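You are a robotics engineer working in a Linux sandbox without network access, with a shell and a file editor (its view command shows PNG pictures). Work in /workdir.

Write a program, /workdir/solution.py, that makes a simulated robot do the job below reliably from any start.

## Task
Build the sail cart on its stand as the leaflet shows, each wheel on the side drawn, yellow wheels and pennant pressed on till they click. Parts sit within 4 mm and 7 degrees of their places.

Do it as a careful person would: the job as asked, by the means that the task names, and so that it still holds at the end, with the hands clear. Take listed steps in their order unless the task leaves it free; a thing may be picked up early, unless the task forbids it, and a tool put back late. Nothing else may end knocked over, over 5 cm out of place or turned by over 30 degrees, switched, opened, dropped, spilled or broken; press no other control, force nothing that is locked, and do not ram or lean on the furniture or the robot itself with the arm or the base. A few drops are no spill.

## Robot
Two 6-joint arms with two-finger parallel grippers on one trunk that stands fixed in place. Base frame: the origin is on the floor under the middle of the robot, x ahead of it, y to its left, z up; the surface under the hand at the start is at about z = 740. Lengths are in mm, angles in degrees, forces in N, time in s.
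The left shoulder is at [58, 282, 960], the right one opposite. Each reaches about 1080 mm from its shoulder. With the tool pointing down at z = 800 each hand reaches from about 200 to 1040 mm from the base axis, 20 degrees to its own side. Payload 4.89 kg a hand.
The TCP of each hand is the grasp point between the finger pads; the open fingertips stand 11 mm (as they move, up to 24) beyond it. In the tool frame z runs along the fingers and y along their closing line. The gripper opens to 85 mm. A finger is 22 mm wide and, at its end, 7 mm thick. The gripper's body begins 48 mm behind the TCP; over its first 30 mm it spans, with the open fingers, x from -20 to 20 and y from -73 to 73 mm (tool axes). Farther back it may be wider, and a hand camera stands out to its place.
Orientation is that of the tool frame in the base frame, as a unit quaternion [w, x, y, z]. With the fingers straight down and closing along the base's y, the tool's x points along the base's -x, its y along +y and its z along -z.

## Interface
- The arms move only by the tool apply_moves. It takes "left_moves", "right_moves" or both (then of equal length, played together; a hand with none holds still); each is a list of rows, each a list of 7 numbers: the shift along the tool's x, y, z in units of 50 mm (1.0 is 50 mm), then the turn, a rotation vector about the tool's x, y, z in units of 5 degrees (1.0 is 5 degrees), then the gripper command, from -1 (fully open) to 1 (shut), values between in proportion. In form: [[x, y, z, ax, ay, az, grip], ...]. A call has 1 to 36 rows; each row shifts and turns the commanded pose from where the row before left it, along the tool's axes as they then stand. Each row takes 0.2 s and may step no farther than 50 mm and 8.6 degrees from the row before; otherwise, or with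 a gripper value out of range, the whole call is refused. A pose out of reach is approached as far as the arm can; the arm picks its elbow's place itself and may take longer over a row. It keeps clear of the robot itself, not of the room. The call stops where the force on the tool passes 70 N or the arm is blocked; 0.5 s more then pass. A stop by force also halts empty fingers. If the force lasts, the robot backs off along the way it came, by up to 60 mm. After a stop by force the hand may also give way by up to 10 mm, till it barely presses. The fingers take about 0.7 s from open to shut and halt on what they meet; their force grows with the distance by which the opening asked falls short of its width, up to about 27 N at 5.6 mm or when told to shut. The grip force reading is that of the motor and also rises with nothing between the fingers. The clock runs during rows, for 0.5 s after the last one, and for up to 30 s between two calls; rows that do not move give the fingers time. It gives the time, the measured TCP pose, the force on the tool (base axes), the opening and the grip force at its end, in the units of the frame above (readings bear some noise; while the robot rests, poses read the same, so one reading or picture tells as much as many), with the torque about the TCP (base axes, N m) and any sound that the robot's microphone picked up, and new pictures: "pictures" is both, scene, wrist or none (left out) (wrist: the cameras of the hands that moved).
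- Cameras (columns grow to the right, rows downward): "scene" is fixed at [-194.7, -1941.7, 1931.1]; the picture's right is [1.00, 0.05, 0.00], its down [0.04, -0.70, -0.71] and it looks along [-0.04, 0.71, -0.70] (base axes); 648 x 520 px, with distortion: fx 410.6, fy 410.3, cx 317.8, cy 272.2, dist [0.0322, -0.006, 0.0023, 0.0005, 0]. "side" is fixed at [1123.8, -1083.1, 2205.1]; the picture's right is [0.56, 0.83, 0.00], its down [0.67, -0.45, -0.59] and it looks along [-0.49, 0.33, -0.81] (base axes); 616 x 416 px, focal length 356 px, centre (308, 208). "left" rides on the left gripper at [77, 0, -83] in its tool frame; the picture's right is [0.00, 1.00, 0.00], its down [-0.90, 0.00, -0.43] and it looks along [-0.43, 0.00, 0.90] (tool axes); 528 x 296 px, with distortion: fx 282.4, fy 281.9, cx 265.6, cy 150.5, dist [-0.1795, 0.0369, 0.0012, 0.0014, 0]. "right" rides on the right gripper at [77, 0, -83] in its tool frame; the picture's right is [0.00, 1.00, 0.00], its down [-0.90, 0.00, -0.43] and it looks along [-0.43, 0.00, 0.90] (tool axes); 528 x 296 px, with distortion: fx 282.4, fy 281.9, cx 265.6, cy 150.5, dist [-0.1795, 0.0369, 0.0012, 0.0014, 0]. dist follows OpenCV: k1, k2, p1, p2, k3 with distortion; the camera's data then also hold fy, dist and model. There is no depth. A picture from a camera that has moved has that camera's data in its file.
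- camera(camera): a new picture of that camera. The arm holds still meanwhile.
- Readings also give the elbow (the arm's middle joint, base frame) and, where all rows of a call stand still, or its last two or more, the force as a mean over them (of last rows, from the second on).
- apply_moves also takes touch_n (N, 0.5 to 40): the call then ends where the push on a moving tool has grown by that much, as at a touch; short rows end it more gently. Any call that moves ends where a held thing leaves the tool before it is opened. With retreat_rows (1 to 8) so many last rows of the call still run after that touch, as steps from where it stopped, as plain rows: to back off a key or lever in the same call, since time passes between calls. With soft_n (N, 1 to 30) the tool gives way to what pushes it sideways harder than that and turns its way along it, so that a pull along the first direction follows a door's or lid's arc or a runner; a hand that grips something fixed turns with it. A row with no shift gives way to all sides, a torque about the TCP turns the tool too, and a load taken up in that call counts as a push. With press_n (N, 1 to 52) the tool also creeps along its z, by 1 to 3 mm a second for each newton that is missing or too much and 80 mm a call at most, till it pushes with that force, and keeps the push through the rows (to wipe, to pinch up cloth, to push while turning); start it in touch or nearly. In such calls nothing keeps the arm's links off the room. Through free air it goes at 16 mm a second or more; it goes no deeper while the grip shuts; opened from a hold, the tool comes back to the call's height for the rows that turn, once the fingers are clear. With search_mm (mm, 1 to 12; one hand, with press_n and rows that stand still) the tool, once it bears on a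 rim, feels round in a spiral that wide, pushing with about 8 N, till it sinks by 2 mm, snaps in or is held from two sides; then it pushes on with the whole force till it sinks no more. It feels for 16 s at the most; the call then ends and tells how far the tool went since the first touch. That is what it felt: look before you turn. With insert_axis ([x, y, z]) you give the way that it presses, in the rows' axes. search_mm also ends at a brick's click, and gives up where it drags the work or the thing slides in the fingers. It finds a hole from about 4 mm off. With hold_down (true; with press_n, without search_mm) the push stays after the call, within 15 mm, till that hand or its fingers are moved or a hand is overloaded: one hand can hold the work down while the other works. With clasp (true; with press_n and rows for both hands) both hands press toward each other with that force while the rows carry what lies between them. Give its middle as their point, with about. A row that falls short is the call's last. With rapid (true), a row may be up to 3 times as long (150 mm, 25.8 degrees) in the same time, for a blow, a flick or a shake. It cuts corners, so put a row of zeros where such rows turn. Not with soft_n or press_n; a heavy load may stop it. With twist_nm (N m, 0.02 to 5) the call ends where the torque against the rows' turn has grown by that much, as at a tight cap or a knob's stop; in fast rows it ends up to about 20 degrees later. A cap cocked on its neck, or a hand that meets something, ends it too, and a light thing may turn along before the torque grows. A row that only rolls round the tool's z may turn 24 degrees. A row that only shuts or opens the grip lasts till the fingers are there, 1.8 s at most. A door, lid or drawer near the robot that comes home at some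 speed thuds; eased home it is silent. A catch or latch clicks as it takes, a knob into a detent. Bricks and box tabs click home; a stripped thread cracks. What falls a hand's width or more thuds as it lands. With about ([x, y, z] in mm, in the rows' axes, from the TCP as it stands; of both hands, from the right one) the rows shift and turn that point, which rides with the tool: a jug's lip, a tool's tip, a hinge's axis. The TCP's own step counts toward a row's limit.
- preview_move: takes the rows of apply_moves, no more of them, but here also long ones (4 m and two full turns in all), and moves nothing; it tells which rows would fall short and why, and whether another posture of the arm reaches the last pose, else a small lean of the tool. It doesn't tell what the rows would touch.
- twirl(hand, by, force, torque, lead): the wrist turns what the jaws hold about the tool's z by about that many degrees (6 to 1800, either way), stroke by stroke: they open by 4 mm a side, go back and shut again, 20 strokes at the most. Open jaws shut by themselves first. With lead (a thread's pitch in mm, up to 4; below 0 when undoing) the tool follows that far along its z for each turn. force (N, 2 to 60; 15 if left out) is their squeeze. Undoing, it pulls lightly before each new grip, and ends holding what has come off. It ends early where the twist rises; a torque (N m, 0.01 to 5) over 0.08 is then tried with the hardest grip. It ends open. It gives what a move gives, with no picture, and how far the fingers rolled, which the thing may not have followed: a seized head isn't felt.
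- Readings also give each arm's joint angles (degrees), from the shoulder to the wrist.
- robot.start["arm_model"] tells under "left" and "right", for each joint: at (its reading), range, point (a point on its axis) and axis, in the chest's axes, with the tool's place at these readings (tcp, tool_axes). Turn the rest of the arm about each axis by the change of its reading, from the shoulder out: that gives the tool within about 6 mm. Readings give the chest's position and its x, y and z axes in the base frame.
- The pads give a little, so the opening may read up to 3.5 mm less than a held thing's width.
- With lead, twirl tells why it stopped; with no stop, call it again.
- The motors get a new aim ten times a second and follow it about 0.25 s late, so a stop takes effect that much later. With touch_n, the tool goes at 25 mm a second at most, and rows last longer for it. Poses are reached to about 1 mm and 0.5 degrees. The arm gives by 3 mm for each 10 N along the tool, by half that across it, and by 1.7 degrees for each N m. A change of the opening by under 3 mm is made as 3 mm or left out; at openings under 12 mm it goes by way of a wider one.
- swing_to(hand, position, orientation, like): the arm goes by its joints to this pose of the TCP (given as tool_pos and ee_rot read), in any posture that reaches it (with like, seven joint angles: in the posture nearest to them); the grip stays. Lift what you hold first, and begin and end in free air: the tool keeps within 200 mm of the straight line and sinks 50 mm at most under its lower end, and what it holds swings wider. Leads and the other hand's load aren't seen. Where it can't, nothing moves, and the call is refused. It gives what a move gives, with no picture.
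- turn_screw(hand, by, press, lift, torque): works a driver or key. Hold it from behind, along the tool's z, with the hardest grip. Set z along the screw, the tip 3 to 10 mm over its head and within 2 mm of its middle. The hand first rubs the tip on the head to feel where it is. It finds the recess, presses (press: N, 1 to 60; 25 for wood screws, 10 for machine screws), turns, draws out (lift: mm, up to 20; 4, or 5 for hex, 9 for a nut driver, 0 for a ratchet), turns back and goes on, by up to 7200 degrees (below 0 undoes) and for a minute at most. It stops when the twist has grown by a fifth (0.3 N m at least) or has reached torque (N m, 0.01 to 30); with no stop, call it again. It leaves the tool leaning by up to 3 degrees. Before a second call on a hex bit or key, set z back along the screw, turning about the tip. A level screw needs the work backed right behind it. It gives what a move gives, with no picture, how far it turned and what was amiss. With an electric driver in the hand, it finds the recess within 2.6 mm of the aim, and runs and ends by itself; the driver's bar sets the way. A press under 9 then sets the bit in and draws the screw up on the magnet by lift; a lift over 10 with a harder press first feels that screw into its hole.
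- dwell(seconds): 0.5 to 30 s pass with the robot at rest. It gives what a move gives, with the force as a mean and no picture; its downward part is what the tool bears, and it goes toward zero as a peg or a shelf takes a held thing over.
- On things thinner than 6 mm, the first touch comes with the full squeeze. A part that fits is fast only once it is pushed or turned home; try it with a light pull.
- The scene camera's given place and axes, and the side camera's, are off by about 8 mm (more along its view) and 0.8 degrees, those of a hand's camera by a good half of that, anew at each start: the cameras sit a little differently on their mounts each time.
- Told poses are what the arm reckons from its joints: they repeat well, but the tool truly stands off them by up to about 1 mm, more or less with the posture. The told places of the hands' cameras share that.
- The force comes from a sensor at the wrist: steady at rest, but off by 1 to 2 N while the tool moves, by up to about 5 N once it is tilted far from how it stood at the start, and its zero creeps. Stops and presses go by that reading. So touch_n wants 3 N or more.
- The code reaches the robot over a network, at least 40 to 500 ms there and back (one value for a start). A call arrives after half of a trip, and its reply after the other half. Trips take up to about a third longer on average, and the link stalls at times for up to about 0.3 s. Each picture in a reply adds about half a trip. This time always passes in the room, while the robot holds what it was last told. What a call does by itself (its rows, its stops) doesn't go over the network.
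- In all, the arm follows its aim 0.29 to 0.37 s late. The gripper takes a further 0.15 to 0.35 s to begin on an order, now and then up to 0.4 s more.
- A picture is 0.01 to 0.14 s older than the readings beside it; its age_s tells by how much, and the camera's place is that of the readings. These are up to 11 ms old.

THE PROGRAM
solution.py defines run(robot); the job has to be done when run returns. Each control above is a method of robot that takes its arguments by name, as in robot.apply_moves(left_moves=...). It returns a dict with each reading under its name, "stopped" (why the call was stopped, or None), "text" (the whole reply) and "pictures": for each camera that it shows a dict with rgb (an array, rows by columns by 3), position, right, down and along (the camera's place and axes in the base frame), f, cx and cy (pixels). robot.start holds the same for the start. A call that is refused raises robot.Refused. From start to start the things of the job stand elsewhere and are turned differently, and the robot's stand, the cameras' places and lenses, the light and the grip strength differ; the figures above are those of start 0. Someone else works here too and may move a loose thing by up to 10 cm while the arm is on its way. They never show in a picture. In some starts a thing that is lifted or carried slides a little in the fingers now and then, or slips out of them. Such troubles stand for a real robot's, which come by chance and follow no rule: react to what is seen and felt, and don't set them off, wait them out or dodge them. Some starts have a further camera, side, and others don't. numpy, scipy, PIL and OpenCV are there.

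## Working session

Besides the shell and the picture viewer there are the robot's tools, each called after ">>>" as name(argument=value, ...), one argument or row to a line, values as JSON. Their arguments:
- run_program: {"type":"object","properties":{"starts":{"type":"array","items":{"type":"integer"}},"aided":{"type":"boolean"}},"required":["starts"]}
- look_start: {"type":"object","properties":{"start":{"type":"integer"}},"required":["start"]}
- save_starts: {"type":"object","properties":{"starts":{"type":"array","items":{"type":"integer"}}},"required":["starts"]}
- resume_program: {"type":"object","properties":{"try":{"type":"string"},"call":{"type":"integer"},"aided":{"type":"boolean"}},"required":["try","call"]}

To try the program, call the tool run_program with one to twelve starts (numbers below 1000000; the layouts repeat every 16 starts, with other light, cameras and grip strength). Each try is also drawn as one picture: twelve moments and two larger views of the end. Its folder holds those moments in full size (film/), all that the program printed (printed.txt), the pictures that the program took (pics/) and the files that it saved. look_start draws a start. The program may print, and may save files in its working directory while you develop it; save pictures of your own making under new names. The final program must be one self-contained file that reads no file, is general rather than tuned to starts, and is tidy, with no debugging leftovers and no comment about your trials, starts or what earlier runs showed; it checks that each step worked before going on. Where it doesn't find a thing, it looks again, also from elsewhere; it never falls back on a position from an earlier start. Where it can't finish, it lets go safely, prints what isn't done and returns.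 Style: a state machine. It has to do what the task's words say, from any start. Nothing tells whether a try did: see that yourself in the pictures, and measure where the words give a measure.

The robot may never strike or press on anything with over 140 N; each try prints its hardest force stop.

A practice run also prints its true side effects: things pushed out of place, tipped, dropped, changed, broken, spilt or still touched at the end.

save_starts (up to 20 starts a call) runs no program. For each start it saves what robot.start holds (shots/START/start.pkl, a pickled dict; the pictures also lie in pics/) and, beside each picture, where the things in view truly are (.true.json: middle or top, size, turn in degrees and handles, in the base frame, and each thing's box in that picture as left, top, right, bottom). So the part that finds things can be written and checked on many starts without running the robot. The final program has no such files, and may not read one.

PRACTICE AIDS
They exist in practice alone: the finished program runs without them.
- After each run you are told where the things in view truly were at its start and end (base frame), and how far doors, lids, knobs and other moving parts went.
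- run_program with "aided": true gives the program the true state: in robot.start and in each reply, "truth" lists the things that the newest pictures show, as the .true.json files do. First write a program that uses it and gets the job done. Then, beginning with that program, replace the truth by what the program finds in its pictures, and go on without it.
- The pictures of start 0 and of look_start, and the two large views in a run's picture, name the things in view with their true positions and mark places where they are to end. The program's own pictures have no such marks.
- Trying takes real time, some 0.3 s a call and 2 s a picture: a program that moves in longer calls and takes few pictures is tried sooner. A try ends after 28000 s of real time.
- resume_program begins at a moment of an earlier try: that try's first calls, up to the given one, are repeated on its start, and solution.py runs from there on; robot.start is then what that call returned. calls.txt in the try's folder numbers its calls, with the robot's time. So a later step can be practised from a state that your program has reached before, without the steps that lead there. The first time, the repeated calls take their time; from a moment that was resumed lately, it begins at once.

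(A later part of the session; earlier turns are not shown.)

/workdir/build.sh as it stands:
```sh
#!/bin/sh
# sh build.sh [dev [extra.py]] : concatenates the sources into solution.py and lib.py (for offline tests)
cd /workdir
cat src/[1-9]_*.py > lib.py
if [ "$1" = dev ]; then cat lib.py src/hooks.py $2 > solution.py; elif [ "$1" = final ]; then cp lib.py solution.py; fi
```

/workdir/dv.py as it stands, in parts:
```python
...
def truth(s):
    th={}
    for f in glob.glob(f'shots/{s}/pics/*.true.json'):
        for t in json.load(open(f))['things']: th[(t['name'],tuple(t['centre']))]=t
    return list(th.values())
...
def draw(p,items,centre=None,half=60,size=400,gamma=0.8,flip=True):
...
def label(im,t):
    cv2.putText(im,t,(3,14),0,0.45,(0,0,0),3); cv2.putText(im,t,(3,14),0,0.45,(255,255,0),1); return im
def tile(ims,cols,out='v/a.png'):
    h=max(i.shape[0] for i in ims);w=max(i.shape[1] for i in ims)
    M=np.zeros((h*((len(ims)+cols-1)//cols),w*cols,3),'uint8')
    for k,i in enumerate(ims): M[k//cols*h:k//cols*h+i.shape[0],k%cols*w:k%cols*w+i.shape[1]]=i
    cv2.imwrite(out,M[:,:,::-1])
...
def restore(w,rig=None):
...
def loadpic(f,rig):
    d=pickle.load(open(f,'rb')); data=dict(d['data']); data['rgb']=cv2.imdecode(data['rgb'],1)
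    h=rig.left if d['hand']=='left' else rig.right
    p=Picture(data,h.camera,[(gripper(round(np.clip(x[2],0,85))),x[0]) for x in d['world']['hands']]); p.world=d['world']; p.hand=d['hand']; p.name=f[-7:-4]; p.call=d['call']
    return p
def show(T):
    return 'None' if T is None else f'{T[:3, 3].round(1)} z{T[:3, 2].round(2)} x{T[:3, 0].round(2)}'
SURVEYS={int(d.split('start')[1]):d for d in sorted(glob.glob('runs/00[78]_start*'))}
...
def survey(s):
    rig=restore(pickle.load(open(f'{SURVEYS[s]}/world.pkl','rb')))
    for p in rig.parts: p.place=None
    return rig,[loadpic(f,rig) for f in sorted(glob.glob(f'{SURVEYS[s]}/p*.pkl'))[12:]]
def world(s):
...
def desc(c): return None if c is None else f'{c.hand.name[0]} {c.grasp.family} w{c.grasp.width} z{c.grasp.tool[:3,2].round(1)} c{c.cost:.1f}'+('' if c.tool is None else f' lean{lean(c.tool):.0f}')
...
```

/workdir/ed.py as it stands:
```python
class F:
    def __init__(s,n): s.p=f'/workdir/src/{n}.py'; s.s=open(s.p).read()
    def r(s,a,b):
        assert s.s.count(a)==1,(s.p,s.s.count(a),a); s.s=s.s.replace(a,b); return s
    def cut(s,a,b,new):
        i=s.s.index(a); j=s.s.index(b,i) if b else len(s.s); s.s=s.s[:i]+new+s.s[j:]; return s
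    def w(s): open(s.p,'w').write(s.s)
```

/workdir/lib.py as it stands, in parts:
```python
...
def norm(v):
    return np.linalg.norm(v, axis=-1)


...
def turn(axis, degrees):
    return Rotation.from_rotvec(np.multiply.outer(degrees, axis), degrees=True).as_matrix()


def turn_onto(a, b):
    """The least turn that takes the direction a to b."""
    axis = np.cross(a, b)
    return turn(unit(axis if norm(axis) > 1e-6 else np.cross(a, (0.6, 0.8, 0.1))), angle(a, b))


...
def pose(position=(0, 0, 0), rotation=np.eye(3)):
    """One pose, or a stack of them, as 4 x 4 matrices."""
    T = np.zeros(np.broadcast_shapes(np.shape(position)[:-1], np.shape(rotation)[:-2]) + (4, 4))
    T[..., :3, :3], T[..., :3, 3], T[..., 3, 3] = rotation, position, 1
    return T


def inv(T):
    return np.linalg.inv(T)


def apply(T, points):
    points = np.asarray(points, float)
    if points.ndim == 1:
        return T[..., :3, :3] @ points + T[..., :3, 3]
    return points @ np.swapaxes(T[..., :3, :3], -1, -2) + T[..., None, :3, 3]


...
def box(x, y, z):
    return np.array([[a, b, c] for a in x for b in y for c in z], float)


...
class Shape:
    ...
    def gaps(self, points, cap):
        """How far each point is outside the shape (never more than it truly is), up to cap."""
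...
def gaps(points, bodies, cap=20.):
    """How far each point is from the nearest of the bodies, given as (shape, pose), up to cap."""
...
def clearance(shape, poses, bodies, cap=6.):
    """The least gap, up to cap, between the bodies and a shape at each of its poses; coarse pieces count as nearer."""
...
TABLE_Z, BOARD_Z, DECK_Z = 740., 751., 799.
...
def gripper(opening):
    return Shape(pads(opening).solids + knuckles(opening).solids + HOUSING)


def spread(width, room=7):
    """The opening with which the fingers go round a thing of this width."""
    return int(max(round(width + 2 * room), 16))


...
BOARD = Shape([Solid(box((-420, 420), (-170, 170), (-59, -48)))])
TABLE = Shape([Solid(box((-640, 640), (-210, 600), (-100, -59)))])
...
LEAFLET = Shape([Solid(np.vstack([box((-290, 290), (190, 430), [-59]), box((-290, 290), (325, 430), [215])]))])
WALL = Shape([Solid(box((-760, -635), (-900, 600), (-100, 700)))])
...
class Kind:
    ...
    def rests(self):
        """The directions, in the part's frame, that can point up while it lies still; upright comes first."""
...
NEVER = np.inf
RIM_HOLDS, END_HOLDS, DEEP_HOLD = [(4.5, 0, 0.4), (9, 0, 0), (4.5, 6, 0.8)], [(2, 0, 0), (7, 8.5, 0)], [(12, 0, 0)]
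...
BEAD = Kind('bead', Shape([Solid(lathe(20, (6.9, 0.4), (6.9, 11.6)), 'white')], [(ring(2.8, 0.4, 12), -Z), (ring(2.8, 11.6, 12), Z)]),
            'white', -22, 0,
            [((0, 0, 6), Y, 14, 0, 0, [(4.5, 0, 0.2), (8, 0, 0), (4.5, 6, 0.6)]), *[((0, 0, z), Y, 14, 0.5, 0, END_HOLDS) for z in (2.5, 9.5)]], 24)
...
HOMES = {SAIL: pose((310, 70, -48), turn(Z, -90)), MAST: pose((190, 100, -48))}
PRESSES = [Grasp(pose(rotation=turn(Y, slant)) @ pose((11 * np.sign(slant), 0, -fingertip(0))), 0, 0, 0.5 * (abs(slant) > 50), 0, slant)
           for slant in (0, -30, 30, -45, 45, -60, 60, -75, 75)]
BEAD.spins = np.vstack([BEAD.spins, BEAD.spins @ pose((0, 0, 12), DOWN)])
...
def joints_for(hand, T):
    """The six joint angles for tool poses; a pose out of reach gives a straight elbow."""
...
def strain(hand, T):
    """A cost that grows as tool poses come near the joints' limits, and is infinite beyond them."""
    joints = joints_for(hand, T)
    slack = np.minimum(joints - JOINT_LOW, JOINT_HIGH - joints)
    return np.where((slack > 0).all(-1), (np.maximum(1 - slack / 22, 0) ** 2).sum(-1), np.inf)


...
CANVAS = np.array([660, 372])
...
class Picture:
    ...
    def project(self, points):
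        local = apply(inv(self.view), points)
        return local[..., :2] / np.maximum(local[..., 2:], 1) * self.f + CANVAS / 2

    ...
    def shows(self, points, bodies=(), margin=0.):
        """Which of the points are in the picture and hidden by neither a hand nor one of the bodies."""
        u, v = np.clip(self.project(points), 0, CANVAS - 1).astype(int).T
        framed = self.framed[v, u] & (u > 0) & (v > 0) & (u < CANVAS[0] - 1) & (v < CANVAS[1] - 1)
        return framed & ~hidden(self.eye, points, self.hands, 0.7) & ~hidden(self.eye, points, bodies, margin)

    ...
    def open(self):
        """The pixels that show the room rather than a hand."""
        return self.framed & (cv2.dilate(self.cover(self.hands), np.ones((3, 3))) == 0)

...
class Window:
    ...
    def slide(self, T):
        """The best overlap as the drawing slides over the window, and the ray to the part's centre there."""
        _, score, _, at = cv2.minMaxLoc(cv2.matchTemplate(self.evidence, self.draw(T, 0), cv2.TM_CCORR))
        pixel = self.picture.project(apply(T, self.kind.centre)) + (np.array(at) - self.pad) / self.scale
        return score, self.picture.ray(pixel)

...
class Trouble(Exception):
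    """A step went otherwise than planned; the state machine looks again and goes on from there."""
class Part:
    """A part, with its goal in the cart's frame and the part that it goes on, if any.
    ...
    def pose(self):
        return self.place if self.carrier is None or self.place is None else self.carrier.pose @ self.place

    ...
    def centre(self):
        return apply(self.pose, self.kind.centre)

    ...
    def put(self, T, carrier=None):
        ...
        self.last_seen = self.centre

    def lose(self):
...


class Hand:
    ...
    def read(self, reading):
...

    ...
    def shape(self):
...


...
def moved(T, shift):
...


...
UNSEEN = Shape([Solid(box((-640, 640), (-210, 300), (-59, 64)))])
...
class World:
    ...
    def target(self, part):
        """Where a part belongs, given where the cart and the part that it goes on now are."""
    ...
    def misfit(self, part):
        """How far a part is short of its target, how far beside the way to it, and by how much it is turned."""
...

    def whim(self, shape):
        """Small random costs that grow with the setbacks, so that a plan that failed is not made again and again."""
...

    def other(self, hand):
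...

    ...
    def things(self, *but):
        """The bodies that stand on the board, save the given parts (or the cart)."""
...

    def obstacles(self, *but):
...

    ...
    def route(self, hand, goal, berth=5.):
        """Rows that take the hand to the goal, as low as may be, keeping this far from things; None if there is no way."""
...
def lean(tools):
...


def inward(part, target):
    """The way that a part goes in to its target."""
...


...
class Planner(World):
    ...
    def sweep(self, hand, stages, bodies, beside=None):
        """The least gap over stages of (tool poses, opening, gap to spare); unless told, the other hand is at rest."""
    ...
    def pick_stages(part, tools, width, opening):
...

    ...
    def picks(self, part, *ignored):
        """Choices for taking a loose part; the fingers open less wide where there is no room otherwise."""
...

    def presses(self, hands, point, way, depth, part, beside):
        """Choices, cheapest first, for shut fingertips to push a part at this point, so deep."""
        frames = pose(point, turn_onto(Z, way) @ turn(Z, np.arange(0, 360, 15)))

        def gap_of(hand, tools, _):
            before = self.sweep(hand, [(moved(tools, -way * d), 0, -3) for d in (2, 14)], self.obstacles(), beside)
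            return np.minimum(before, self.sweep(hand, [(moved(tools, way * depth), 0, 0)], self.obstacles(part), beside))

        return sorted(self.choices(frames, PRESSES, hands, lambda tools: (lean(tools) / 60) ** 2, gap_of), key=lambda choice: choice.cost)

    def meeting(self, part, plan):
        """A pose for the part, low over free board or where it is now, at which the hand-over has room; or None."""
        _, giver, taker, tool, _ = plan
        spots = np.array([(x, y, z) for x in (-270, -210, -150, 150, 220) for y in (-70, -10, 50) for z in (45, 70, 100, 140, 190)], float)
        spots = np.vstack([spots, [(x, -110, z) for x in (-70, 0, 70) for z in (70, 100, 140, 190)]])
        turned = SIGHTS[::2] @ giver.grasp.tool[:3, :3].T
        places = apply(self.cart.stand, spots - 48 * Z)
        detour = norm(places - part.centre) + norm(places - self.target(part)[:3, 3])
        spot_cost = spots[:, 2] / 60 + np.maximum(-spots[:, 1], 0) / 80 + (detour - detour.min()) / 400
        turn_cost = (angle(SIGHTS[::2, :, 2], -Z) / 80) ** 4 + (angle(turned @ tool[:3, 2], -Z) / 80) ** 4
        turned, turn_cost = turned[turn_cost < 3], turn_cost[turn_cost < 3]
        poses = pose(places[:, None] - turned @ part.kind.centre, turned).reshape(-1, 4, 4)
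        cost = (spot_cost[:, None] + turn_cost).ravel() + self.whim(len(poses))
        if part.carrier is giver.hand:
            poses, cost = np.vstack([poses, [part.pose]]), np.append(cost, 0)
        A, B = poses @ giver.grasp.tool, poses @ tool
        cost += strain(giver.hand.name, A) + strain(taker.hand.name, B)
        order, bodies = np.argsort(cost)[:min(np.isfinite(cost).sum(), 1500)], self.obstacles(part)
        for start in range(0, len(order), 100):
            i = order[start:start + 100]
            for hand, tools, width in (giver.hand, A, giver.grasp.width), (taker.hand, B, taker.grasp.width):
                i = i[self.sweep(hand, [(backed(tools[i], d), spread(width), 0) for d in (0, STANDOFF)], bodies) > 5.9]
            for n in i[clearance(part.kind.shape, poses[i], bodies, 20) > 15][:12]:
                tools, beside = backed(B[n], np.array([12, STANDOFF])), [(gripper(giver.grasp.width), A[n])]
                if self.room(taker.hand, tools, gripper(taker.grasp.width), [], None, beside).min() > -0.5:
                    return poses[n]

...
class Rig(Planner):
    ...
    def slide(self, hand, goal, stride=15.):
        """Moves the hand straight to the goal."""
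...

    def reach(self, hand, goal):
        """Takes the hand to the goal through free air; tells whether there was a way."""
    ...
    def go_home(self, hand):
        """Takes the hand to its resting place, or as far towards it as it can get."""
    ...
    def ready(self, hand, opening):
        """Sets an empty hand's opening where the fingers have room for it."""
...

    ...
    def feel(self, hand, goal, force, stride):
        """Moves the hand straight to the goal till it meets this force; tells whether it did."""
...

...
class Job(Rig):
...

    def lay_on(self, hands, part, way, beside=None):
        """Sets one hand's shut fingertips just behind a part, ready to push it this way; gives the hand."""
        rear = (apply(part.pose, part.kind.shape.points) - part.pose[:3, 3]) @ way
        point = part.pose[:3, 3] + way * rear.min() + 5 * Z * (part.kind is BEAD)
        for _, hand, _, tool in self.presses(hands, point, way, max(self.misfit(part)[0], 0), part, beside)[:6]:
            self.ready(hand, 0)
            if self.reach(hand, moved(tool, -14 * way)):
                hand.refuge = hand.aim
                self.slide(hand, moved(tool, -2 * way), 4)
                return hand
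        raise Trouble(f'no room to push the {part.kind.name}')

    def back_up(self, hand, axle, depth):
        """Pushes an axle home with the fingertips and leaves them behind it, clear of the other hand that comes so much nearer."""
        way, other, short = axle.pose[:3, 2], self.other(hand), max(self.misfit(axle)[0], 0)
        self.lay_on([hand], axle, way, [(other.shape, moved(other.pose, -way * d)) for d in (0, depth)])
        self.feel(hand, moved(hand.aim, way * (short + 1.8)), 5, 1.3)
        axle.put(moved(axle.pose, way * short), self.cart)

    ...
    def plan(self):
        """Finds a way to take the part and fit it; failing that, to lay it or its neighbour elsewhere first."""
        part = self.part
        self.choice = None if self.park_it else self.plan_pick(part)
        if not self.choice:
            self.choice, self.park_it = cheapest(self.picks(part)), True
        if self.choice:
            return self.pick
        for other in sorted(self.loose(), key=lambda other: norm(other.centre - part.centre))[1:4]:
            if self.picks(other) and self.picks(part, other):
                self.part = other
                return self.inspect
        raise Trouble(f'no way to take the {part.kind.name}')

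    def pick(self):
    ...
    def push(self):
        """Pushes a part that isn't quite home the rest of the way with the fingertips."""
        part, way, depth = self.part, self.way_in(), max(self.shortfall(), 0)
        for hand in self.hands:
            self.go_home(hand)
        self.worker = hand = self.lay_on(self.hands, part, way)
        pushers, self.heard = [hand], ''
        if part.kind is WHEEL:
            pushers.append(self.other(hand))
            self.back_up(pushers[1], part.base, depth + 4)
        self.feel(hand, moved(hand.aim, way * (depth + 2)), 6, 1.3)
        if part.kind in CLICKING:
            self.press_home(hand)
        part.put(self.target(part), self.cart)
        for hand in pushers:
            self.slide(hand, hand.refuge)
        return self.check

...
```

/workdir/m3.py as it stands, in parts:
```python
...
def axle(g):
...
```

```bash
cd /workdir; head -c 1500 runs/013*/log.txt; echo; grep -h "TEXT" runs/012*/log.txt | grep -i "short" | head -3 | cut -c1-500
```

```text
[1 t7 w2]   mv r 29  [ 381.3 -481.5 1076. ] err [-0.09 -0.04 -0.16] 0.0 F [ 1.3  0.  -0.2] op 85.0
[2 t10 w4]   mv l 11  [ 597.7  286.1 1278.2] err [-0.17  0.1  -0.38] 0.1 F [-0.2  0.5  0.3] op 85.0
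[2 t10 w4] every row is in reach
[2 t10 w8] pitch 90 -160:- -120:149 -80:158 -40:- 0:- 40:149 80:152 120:- 160:- | - - - - - - - - -
[3 t19 w9]   mv l 17  [ 471.8  286.3 1227.8] err [-0.8   0.3   0.98] 0.2 F [ 0.1 -0.2 -0.1] op 85.0
[3 t19 w13] pitch 60 -160:- -120:152 -80:161 -40:- 0:- 40:152 80:155 120:- 160:- | - - - - - - - - -
[4 t28 w14]   mv l 17  [ 338.1  286.5 1243.7] err [-0.13  0.5  -0.93] 0.2 F [ 0.4 -0.5 -0.3] op 85.0
[4 t28 w18] pitch 30 -160:- -120:149 -80:155 -40:- 0:- 40:155 80:149 120:167 160:- | - - - - - - - - -
[5 t37 w19]   mv l 17  [ 231.5  285.8 1326.9] err [ 0.73 -0.2  -0.33] 0.2 F [ 1.  -1.4 -0.1] op 85.0
[5 t37 w24] pitch 0 -160:- -120:120 -80:120 -40:158 0:- 40:128 80:120 120:128 160:- | - - - - - - - - -
[6 t50 w27]   mv l 31  [ 472.2  285.7 1226.3] err [-0.4  -0.3  -0.52] 0.1 F [ 0.  -0.1  0.2] op 85.0
[6 t50 w31] pitch 60 -160:- -120:152 -80:161 -40:- 0:- 40:152 80:155 120:- 160:- | - - - - - - - - -
[7 t62 w34]   mv l 31  [ 680.7  284.8 1383.7] err [ 0.23 -1.2  -2.35] 0.1 F [-0.5 -0.1  0.8] op 85.0
[7 t62 w38] pitch 120 -160:- -120:149 -80:158 -40:- 0:- 40:149 80:149 120:167 160:- | - - - - - - - - -
[8 t71 w40]   mv l 17  [ 698.9  285.3 1518.9] err [ 0.62 -0.7  -1.52] 0.2 F [ 0.4 -0.7  1.6] op 85.0
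[8 t71 w45] pitch 150 -160:- -120:149 -80:158 -40:
[153 t371 w349]   TEXT right hand out of reach, approached as far as the arm can: row 17 (row 17: the arm would meet the other arm; short by 15.0 mm and 2.0 degrees)
[155 t373 w351]   TEXT right hand out of reach, approached as far as the arm can: row 1 (row 1: the arm would meet the other arm; short by 14.0 mm and 2.0 degrees)
[156 t374 w352]   TEXT right hand out of reach, approached as far as the arm can: row 1 (row 1: the arm would meet the other arm; short by 4.0 mm and 0.0 degrees)
```

```bash
cd /workdir; cat > t14.py <<'E'
from dv import *
ims=[]
for s,c in (3,(-230,187,-53)),(2,(-360,177,-53)),(14,(-441,32,-53)):
    rig,pics=survey(s); W=apply(rig.cart.stand,np.array(c,float))
    pics=[p for p in pics if p.shows(W[None])[0]]
    pics.sort(key=lambda p:norm(p.eye-W))
    for p in pics[:2]: ims.append(draw(p,[(LEAFLET,rig.cart.stand),(BOARD,rig.cart.stand.copy())],W,90,400))
tile(ims,3)
E
python3 t14.py
```

```text
(no output)
```

View /workdir/v/a.png

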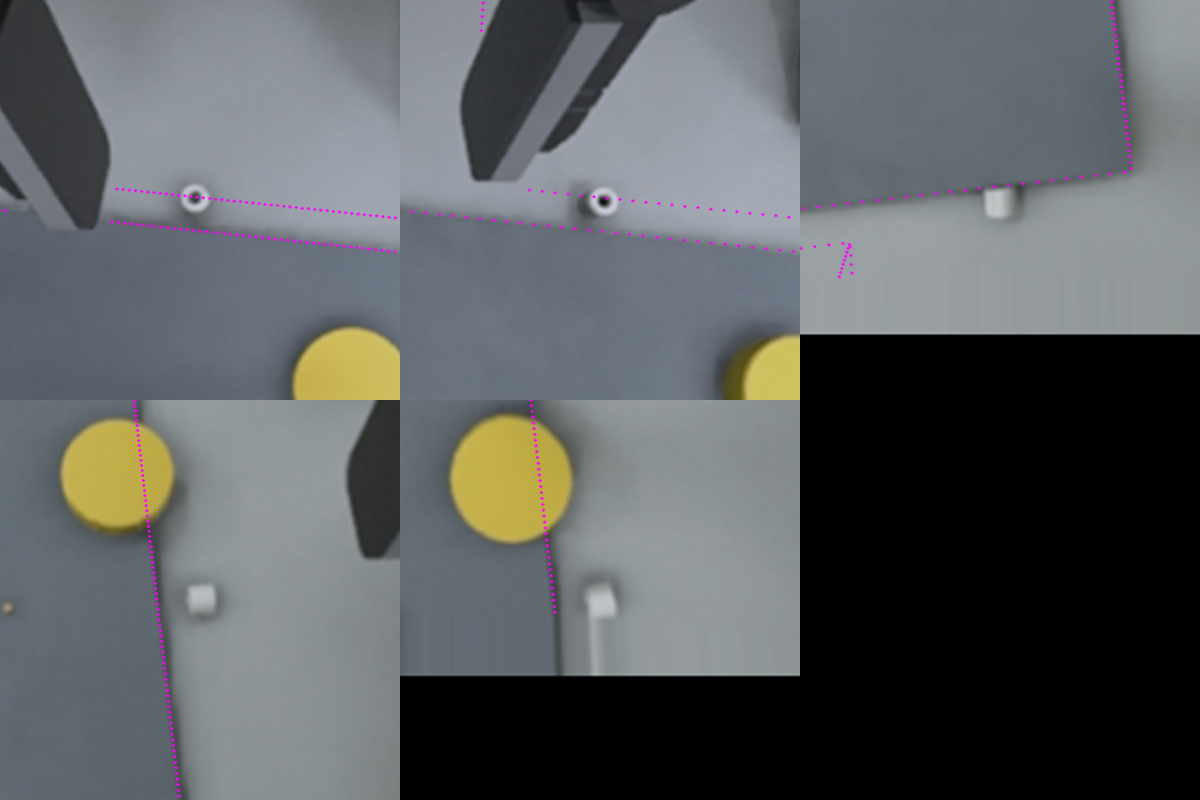

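```bash
cd /workdir; python3 - <<'E'
from dv import *
for s in range(16):
    try: th=truth(s)
    except Exception as e: continue
    c=[t for t in th if 'chassis' in t['name'] or t['name']=='cart']
    l=[t for t in th if 'leaf' in t['name'] or 'card' in t['name'] or 'sheet' in t['name']]
    if s==0: print({t['name'] for t in th})
    print(s,[(t['name'],t['centre']) for t in c],[{k:v for k,v in t.items() if k not in('box',)} for t in l])
E
```

```text
{'wheel axle', 'axle bead', 'cart wheel', 'cart chassis', 'mast pennant', 'cart mast', 'cart nose', 'sail cart board', 'cart seat', 'striped sail'}
0 [('cart chassis', [725.0, 45.0, 793.0])] []
1 [('cart chassis', [625.0, 95.0, 793.0])] []
2 [('cart chassis', [775.0, 45.0, 793.0])] []
3 [('cart chassis', [675.0, 95.0, 793.0])] []
4 [('cart chassis', [625.0, 95.0, 793.0])] []
5 [('cart chassis', [725.0, 45.0, 793.0])] []
6 [('cart chassis', [725.0, 95.0, 793.0])] []
7 [('cart chassis', [675.0, -5.0, 793.0])] []
8 [('cart chassis', [675.0, -5.0, 793.0])] []
9 [('cart chassis', [725.0, 95.0, 793.0])] []
10 [('cart chassis', [775.0, 145.0, 793.0])] []
11 [('cart chassis', [725.0, -5.0, 793.0])] []
12 [('cart chassis', [675.0, 45.0, 793.0])] []
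13 [('cart chassis', [725.0, 45.0, 793.0])] []
14 [('cart chassis', [725.0, 95.0, 793.0])] []
15 [('cart chassis', [575.0, 45.0, 793.0])] [{'name': 'sail cart leaflet', 'centre': [886.0, 76.0, 873.0], 'size': [420.0, 193.0, 265.0], 'yaw': -93.0, 'tilt': 0, 'foot_top_z': [740.0, 1005.0]}]
```

View /workdir/start0/pics/000_side.png

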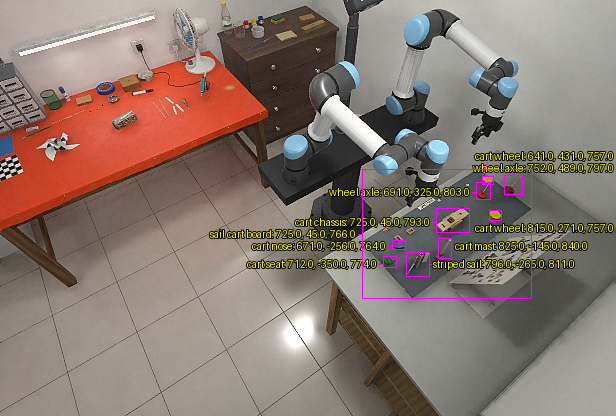

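```bash
cd /workdir; cat > t14.py <<'E'
from dv import *
ims=[]
for s in sorted(SURVEYS):
    rig=restore(pickle.load(open(f'{SURVEYS[s]}/world.pkl','rb')))
    pics=[loadpic(f,rig) for f in sorted(glob.glob(f'{SURVEYS[s]}/p*.pkl'))[2:]]
    xs,ys=np.arange(-400,400,1.5),np.arange(330,140,-1.5)
    G=np.stack(np.meshgrid(xs,ys),-1); P=apply(rig.cart.stand,np.c_[G.reshape(-1,2),np.full(G.size//2,-59)])
    out=np.zeros((len(P),3)); best=np.full(len(P),1e9)
    for p in pics:
        uv=p.project(P); u,v=np.clip(uv,0,CANVAS-1).astype(int).T
        ok=p.open[v,u]&(uv>1).all(1)&(uv<CANVAS-2).all(1)&(apply(inv(p.view),P)[:,2]>20)
        d=norm(P-p.eye); ok&=d<best; out[ok]=p.rgb[v,u][ok]; best[ok]=d[ok]
    im=np.ascontiguousarray(np.clip(out,0,255).reshape(len(ys),len(xs),3).astype('uint8'))
    for y in 190,210: im[int((330-y)/1.5),::4]=(255,0,255)
    for x in -290,-250,-210,210,250,290: im[::4,int((x+400)/1.5)]=(255,0,255)
    ims.append(label(im,str(s)))
tile(ims,2)
E
python3 t14.py
```

```text
(no output)
```

View /workdir/v/a.png

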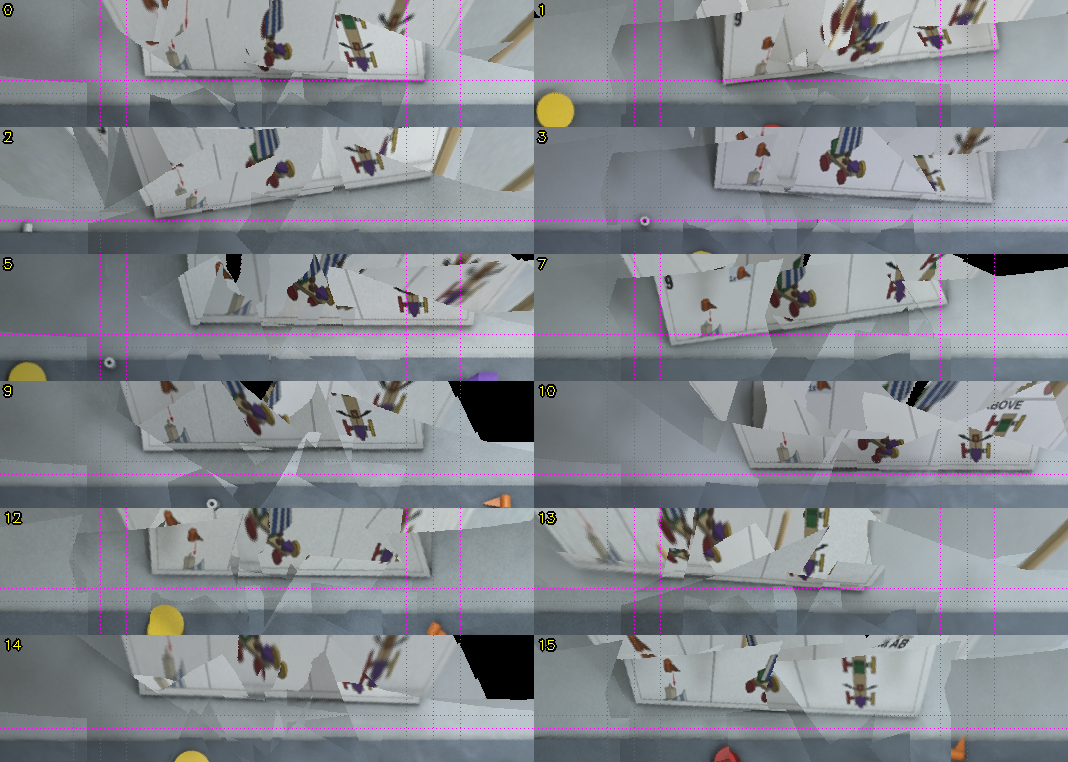

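```bash
cd /workdir; cat > t13.py <<'E'
from dv import *
import lib
def why(w,p,maxlean=25,n=4):
    names={id(v):k for k,v in vars(lib).items() if isinstance(v,Shape)}
    names.update({id(k.shape):k.name for k in vars(lib).values() if isinstance(k,Kind)})
    bodies=w.obstacles(p)
    out=[]
    for g in p.kind.grasps:
        tools=p.pose@p.kind.spins[:24]@g.tool
        for h in w.hands:
            st=strain(h.name,tools); ok=np.isfinite(st)&(lean(tools)<maxlean)
            if not ok.any(): continue
            T=tools[ok]
            gap=np.min([clearance(gripper(o),t,bodies)-sp for t,o,sp in w.pick_stages(p,T,g.width,spread(g.width,3))],0)
            i=gap.argmax(); out.append((gap[i],h,g,T[i]))
    out.sort(key=lambda o:-o[0])
    print(p.kind.name,len(out),show(p.pose))
    for gap,h,g,T in out[:n]:
        print('  gap %.1f'%gap,h.name,g.family,'lean %.0f'%lean(T),joints_for(h.name,T),end=' ')
        for b in bodies:
            x=w.sweep(h,w.pick_stages(p,T[None],g.width,spread(g.width,3)),[b])[0]
            if x<2: print(names.get(id(b[0]),'part'),round(x,1),end=' ')
        print()
if __name__=='__main__':
  for s,i in (2,2),:
    w=world(s); why(w,w.parts[i])
    for p in w.parts: print(p.kind.name, p.place is not None and apply(inv(w.cart.stand),p.centre))
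E
python3 t13.py
```

```text
bead 60 [951.8 411.6 747. ] z[ 0. -1. -0.] x[-0. -0.  1.]
  gap -5.0 left (0, 8, 0) lean 0 [ -7.65  70.76  33.23 104.06  90.23  82.63] BOARD -5.0 TABLE -1.1 
  gap -5.0 left (0, 8, 0) lean 0 [ -7.65  70.76  33.23 104.06  90.23 -97.37] BOARD -5.0 TABLE -1.1 
  gap -5.1 left (2, 2, 0) lean 0 [ -7.42  70.43  33.01 103.51  90.23 -97.14] BOARD -5.0 
  gap -5.1 left (2, 2, 0) lean 0 [ -7.42  70.43  33.01 103.51  90.23  82.86] BOARD -5.0 
axle [-184.51 -177.11  -39.9 ]
axle [-241.19    5.11  -37.73]
bead [-360.56  176.93  -52.07]
bead [-239.25  125.05  -42.32]
yellow wheel [-351.3  -120.89  -41.76]
yellow wheel [ -73.14 -175.59  -43.59]
seat [ 419.31 -161.42  -29.27]
nose [ 295.2  -150.32  -33.74]
mast [189.72  99.86  50.27]
sail [309.9   69.66   8.93]
pennant [234.7   10.88 -40.92]
```

```bash
cd /workdir; cp -r src bak/src_ctx4; python3 - <<'E'
from ed import F
F('2_models').r("""            [((0, 0, 6), Y, 14, 0, 0, [(4.5, 0, 0.2), (8, 0, 0), (4.5, 6, 0.6)]), *[((0, 0, z), Y, 14, 0.5, 0, END_HOLDS) for z in (2.5, 9.5)]], 24)""",
"""            [((0, 0, 6), Y, 14, 0, 0, [(4.5, 0, 0.2), (8, 0, 0), (4.5, 6, 0.6)]), *[((0, 0, z), Y, 14, 0.5, 0, END_HOLDS) for z in (2.5, 9.5)],
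             ((4, 0, 6), Z, 12, 1, NEVER, [(5, 7, 0)])], 24)""").r(
"box((-290, 290), (190, 430), [-59]), box((-290, 290), (325, 430), [215])","box((-350, 350), (190, 450), [-59]), box((-350, 350), (300, 370), [210])").w()
F('5_world').r("self.cart, self.surveyed, self.setbacks = None, False, 0","self.cart, self.surveyed, self.setbacks, self.leeway = None, False, 0, 0.").r(
"""        room = [BOARD, TABLE, LEAFLET, WALL] + [UNSEEN] * (not self.surveyed)
""","""        \"\"\"The things and the room; the leaflet may stand anywhere in its shape, which gives way to a part that lies there.\"\"\"
        room = [(shape, self.cart.stand) for shape in [BOARD, TABLE, WALL] + [UNSEEN] * (not self.surveyed)]
""").r("return [(shape, self.cart.stand) for shape in room] + homes + self.things(*but)","return room + [(LEAFLET, self.cart.stand @ pose(self.leeway * Y))] + homes + self.things(*but)").w()
F('8_job').r("""        part = self.part
        self.choice = None if self.park_it""","""        part = self.part
        self.leeway = np.clip(apply(inv(self.cart.stand), part.points)[:, 1].max() + 20 - LEAFLET.low[1], 0, 60)
        self.choice = None if self.park_it""").w()
E
sh build.sh; cat > t15.py <<'E'
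# Monte Carlo: which resting poses have no pick
from dv import *
import sys
s,idx,n,region=int(sys.argv[1]),int(sys.argv[2]),int(sys.argv[3]),sys.argv[4]
w=world(s); rng=np.random.default_rng(1)
for i,p in enumerate(w.parts):
    if i<idx: p.put(w.target(p),w.cart); p.done=True
    elif p.kind not in HOMES: p.lose()
p=w.parts[idx]; k=p.kind; res=[]; t=time.time()
while len(res)<n:
    up=k.rests[rng.integers(len(k.rests))]; R=turn(Z,rng.uniform(0,360))@turn_onto(up,Z)
    if region=='cart': xy=rng.uniform((-130,-90),(130,90))
    else:
        xy=rng.uniform((-445,-195),(445,195))
        if abs(xy[0])<420 and abs(xy[1])<170: continue
    fl=-48 if abs(xy[0])<420 and abs(xy[1])<170 else -59
    h=((k.centre-k.shape.points)@R[2]).max()
    T=w.cart.stand@pose(np.r_[xy,fl+h+0.3]-R@k.centre,R)
    if clearance(k.shape,T[None],w.things(p)+[(BOARD,w.cart.stand)])[0]<0: continue
    p.put(T); w.leeway=np.clip(apply(inv(w.cart.stand), p.points)[:, 1].max() + 20 - LEAFLET.low[1], 0, 60)
    ok=bool(w.picks(p)); res.append(ok)
    if not ok: print('  none at',xy.round(),'z',(inv(w.cart.stand)@T)[:3,2].round(1))
print(s,k.name,region,'pickable',np.mean(res),'%.1fs each'%((time.time()-t)/n))
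E
(python3 t15.py 2 2 60 edge > v/a.txt 2>&1 & python3 t15.py 2 3 60 cart > v/b.txt 2>&1; wait); cat v/a.txt v/b.txt
```

```text
  none at [271. 181.] z [0.6 0.8 0. ]
  none at [-430.  -77.] z [-0.8  0.6  0. ]
  none at [407. 177.] z [ 0.  0. -1.]
  none at [-275.  179.] z [ 0.6 -0.8  0. ]
  none at [435. -65.] z [-0.8  0.6  0. ]
2 bead edge pickable 0.9166666666666666 0.2s each
  none at [-95. -17.] z [-0. -0.  1.]
  none at [ 11. -40.] z [ 0. -0.  1.]
  none at [72. 20.] z [ 0. -0.  1.]
  none at [88.  2.] z [-0.  0.  1.]
  none at [ 66. -63.] z [ 0.  0. -1.]
  none at [-48.  34.] z [ 0.7 -0.7  0. ]
  none at [-56. -33.] z [-0.  0.  1.]
  none at [67. 17.] z [-0.3  1.   0. ]
  none at [49.  0.] z [-0.9  0.5  0. ]
  none at [-81. -19.] z [0.1 1.  0. ]
  none at [ 89. -20.] z [-0.  0.  1.]
  none at [50.  4.] z [0.7 0.7 0. ]
  none at [ 67. -25.] z [-1.   0.1  0. ]
  none at [ 65. -10.] z [ 0. -0. -1.]
  none at [60. 18.] z [-0. -0. -1.]
  none at [-90.   2.] z [0. 0. 1.]
  none at [-85. -55.] z [0. 0. 1.]
  none at [ 26. -43.] z [-0.8 -0.6  0. ]
2 bead cart pickable 0.7 0.8s each
```

```bash
cd /workdir; python3 - <<'E'
from ed import F
F('2_models').r("for slant in (0, -30, 30, -45, 45, -60, 60, -75, 75)]","for slant in (0, -30, 30, -45, 45, -60, 60, -75, 75, -90, 90)]").w()
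F('6_grasp').r("""    def presses(self, hands, point, way, depth, part, beside):
        \"\"\"Choices, cheapest first, for shut fingertips to push a part at this point, so deep.\"\"\"
        frames = pose(point, turn_onto(Z, way) @ turn(Z, np.arange(0, 360, 15)))
""","""    def presses(self, hands, part, middle, way, depth, beside=None):
        \"\"\"Choices, cheapest first, for shut fingertips to push a part so deep, in line with this middle.\"\"\"
        rear = ((apply(part.pose, part.kind.shape.points) - middle) @ way).min()
        frames = pose(middle + rear * way, turn_onto(Z, way) @ turn(Z, np.arange(0, 360, 15)))
""").r("""            return np.minimum(before, self.sweep(hand, [(moved(tools, way * depth), 0, 0)], self.obstacles(part), beside))
""","""            stages = [(moved(tools, way * d), 0, 0) for d in np.linspace(depth, 0, int(depth / 15) + 1, endpoint=False)]
            return np.minimum(before, self.sweep(hand, stages, self.obstacles(part), beside))
""").r("""    def meeting(self, part, plan):""","""    def nudges(self, part):
        \"\"\"Yields pushes along the floor, as (way, length, choices), after which a cornered part can be taken.\"\"\"
        bodies, ways, options = self.obstacles(part), turn(Z, np.arange(0, 360, 15)) @ X, []
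        lowest = apply(part.pose, part.kind.shape.points)[:, 2].min()
        middle, slack = np.append(part.centre[:2], lowest + 8), min(clearance(part.kind.shape, moved(part.pose, 2 * Z)[None], bodies)[0], 0)
        for way in ways:
            for length in 15, 30, 45, 65:
                path = moved(part.pose, np.outer(np.arange(5, length + 1, 5), way) + 2 * Z)
                end = middle + way * length
                if clearance(part.kind.shape, path, bodies).min() >= slack and gaps(end + 25 * way, [(TABLE, self.cart.stand)], 30) < 22:
                    space = gaps(end + np.outer((0, 15, 30), Z), [*self.things(part), *[(BOARD, self.cart.stand)] * int(lowest < TABLE_Z + 5)], 45)
                    options.append((length / 5 - space.min(), way, length))
        costs = [cost for cost, _, _ in options] + 8 * self.whim(len(options))
        for _, way, length in (options[i] for i in np.argsort(costs)):
            choices, ghost = self.presses(self.hands, part, middle, way, length), Part(part.kind, part.goal)
            ghost.put(moved(part.pose, way * length))
            if choices and self.picks(ghost, part):
                yield way, length, choices

    def meeting(self, part, plan):""").w()
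F('8_job').cut("    def lay_on(","    def back_up(",'''    def lay_on(self, choices, way):
        """Sets a hand's shut fingertips just behind a part, by the first choice that it can get to; gives the hand, if any."""
        for _, hand, _, tool in choices[:6]:
            self.ready(hand, 0)
            if self.reach(hand, moved(tool, -14 * way)):
                hand.refuge = hand.aim
                self.slide(hand, moved(tool, -2 * way), 4)
                return hand

    def get_behind(self, hands, part, beside=None):
        """Makes one of the hands ready to push a part the rest of its way in; gives that hand."""
        way, middle = inward(part, self.target(part)), part.pose[:3, 3] + 5 * Z * (part.kind is BEAD)
        hand = self.lay_on(self.presses(hands, part, middle, way, max(self.misfit(part)[0], 0), beside), way)
        if not hand:
            raise Trouble(f'no room to push the {part.kind.name}')
        return hand

''').r("""        way, other, short = axle.pose[:3, 2], self.other(hand), max(self.misfit(axle)[0], 0)
        self.lay_on([hand], axle, way, [(other""","""        way, other, short = inward(axle, self.target(axle)), self.other(hand), max(self.misfit(axle)[0], 0)
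        self.get_behind([hand], axle, [(other""").r("self.worker = hand = self.lay_on(self.hands, part, way)","self.worker = hand = self.get_behind(self.hands, part)").r(
"""        raise Trouble(f'no way to take the {part.kind.name}')
""","""        return self.nudge

    def nudge(self):
        \"\"\"Pushes a part that the fingers cannot get round into the open.\"\"\"
        part = self.part
        for hand in self.hands:
            self.go_home(hand)
        for way, length, choices in islice(self.nudges(part), 8):
            hand = self.lay_on(choices, way)
            if hand:
                self.feel(hand, moved(hand.aim, way * (length + 2)), 6, 2.5)
                part.put(moved(part.pose, (hand.pose - hand.refuge)[:3, 3] - 14 * way))
                self.slide(hand, hand.refuge)
                return self.choose
        raise Trouble(f'no way to take the {part.kind.name}')
""").w()
E
sh build.sh; python3 - <<'E'
s=open('/workdir/t15.py').read()
s=s.replace("""    if not ok: print('  none at',xy.round(),'z',(inv(w.cart.stand)@T)[:3,2].round(1))""","""    if not ok:
        t1=time.time(); found=None; tried=0
        for way,length,ch in islice(w.nudges(p),8):
            for c in ch[:6]:
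                tried+=1; c.hand.opening=0
                if w.route(c.hand,moved(c.tool,-14*way),1.5) is not None: found=(w.cart.stand[:3,:3].T@way).round(1),length,desc(c); break
            if found: break
        for h in w.hands: h.opening=85
        print('  none at',xy.round(),'z',(inv(w.cart.stand)@T)[:3,2].round(1),found,tried,'%.0fs'%(time.time()-t1),flush=True)""")
open('/workdir/t15.py','w').write(s)
E
(timeout 550 python3 t15.py 2 2 60 edge > v/a.txt 2>&1 & timeout 550 python3 t15.py 2 3 60 cart > v/b.txt 2>&1; wait); cat v/a.txt v/b.txt
```

```text
  none at [271. 181.] z [0.6 0.8 0. ] None 0 1s
  none at [-430.  -77.] z [-0.8  0.6  0. ] None 0 4s
  none at [407. 177.] z [ 0.  0. -1.] None 0 2s
  none at [-275.  179.] z [ 0.6 -0.8  0. ] None 0 2s
  none at [435. -65.] z [-0.8  0.6  0. ] (array([ 0.3, -1. ,  0. ]), 65, 'r -90 w0 z[-1.  0.  0.] c0.8 lean30') 1 2s
2 bead edge pickable 0.9166666666666666 0.4s each
  none at [-95. -17.] z [-0. -0.  1.] (array([-0.3, -1. ,  0. ]), 65, 'l 90 w0 z[1. 0. 0.] c1.9 lean45') 4 7s
  none at [ 11. -40.] z [ 0. -0.  1.] None 0 8s
  none at [72. 20.] z [ 0. -0.  1.] None 0 11s
  none at [88.  2.] z [-0.  0.  1.] (array([-0.,  1.,  0.]), 45, 'r 90 w0 z[1. 0. 0.] c2.2 lean45') 3 7s
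  none at [ 66. -63.] z [ 0.  0. -1.] (array([1., 0., 0.]), 65, 'l -90 w0 z[-1.  0.  0.] c2.2 lean45') 1 5s
  none at [-48.  34.] z [ 0.7 -0.7  0. ] None 0 9s
  none at [-56. -33.] z [-0.  0.  1.] None 0 5s
  none at [67. 17.] z [-0.3  1.   0. ] None 0 11s
  none at [49.  0.] z [-0.9  0.5  0. ] None 0 6s
  none at [-81. -19.] z [0.1 1.  0. ] None 0 17s
  none at [ 89. -20.] z [-0.  0.  1.] None 8 26s
  none at [50.  4.] z [0.7 0.7 0. ] None 0 6s
  none at [ 67. -25.] z [-1.   0.1  0. ] None 0 7s
  none at [ 65. -10.] z [ 0. -0. -1.] None 0 8s
  none at [60. 18.] z [-0. -0. -1.] None 0 9s
  none at [-90.   2.] z [0. 0. 1.] (array([-0.5, -0.9,  0. ]), 65, 'l 90 w0 z[1. 0. 0.] c1.9 lean45') 5 8s
  none at [-85. -55.] z [0. 0. 1.] None 0 12s
  none at [ 26. -43.] z [-0.8 -0.6  0. ] None 0 6s
2 bead cart pickable 0.7 3.7s each
```

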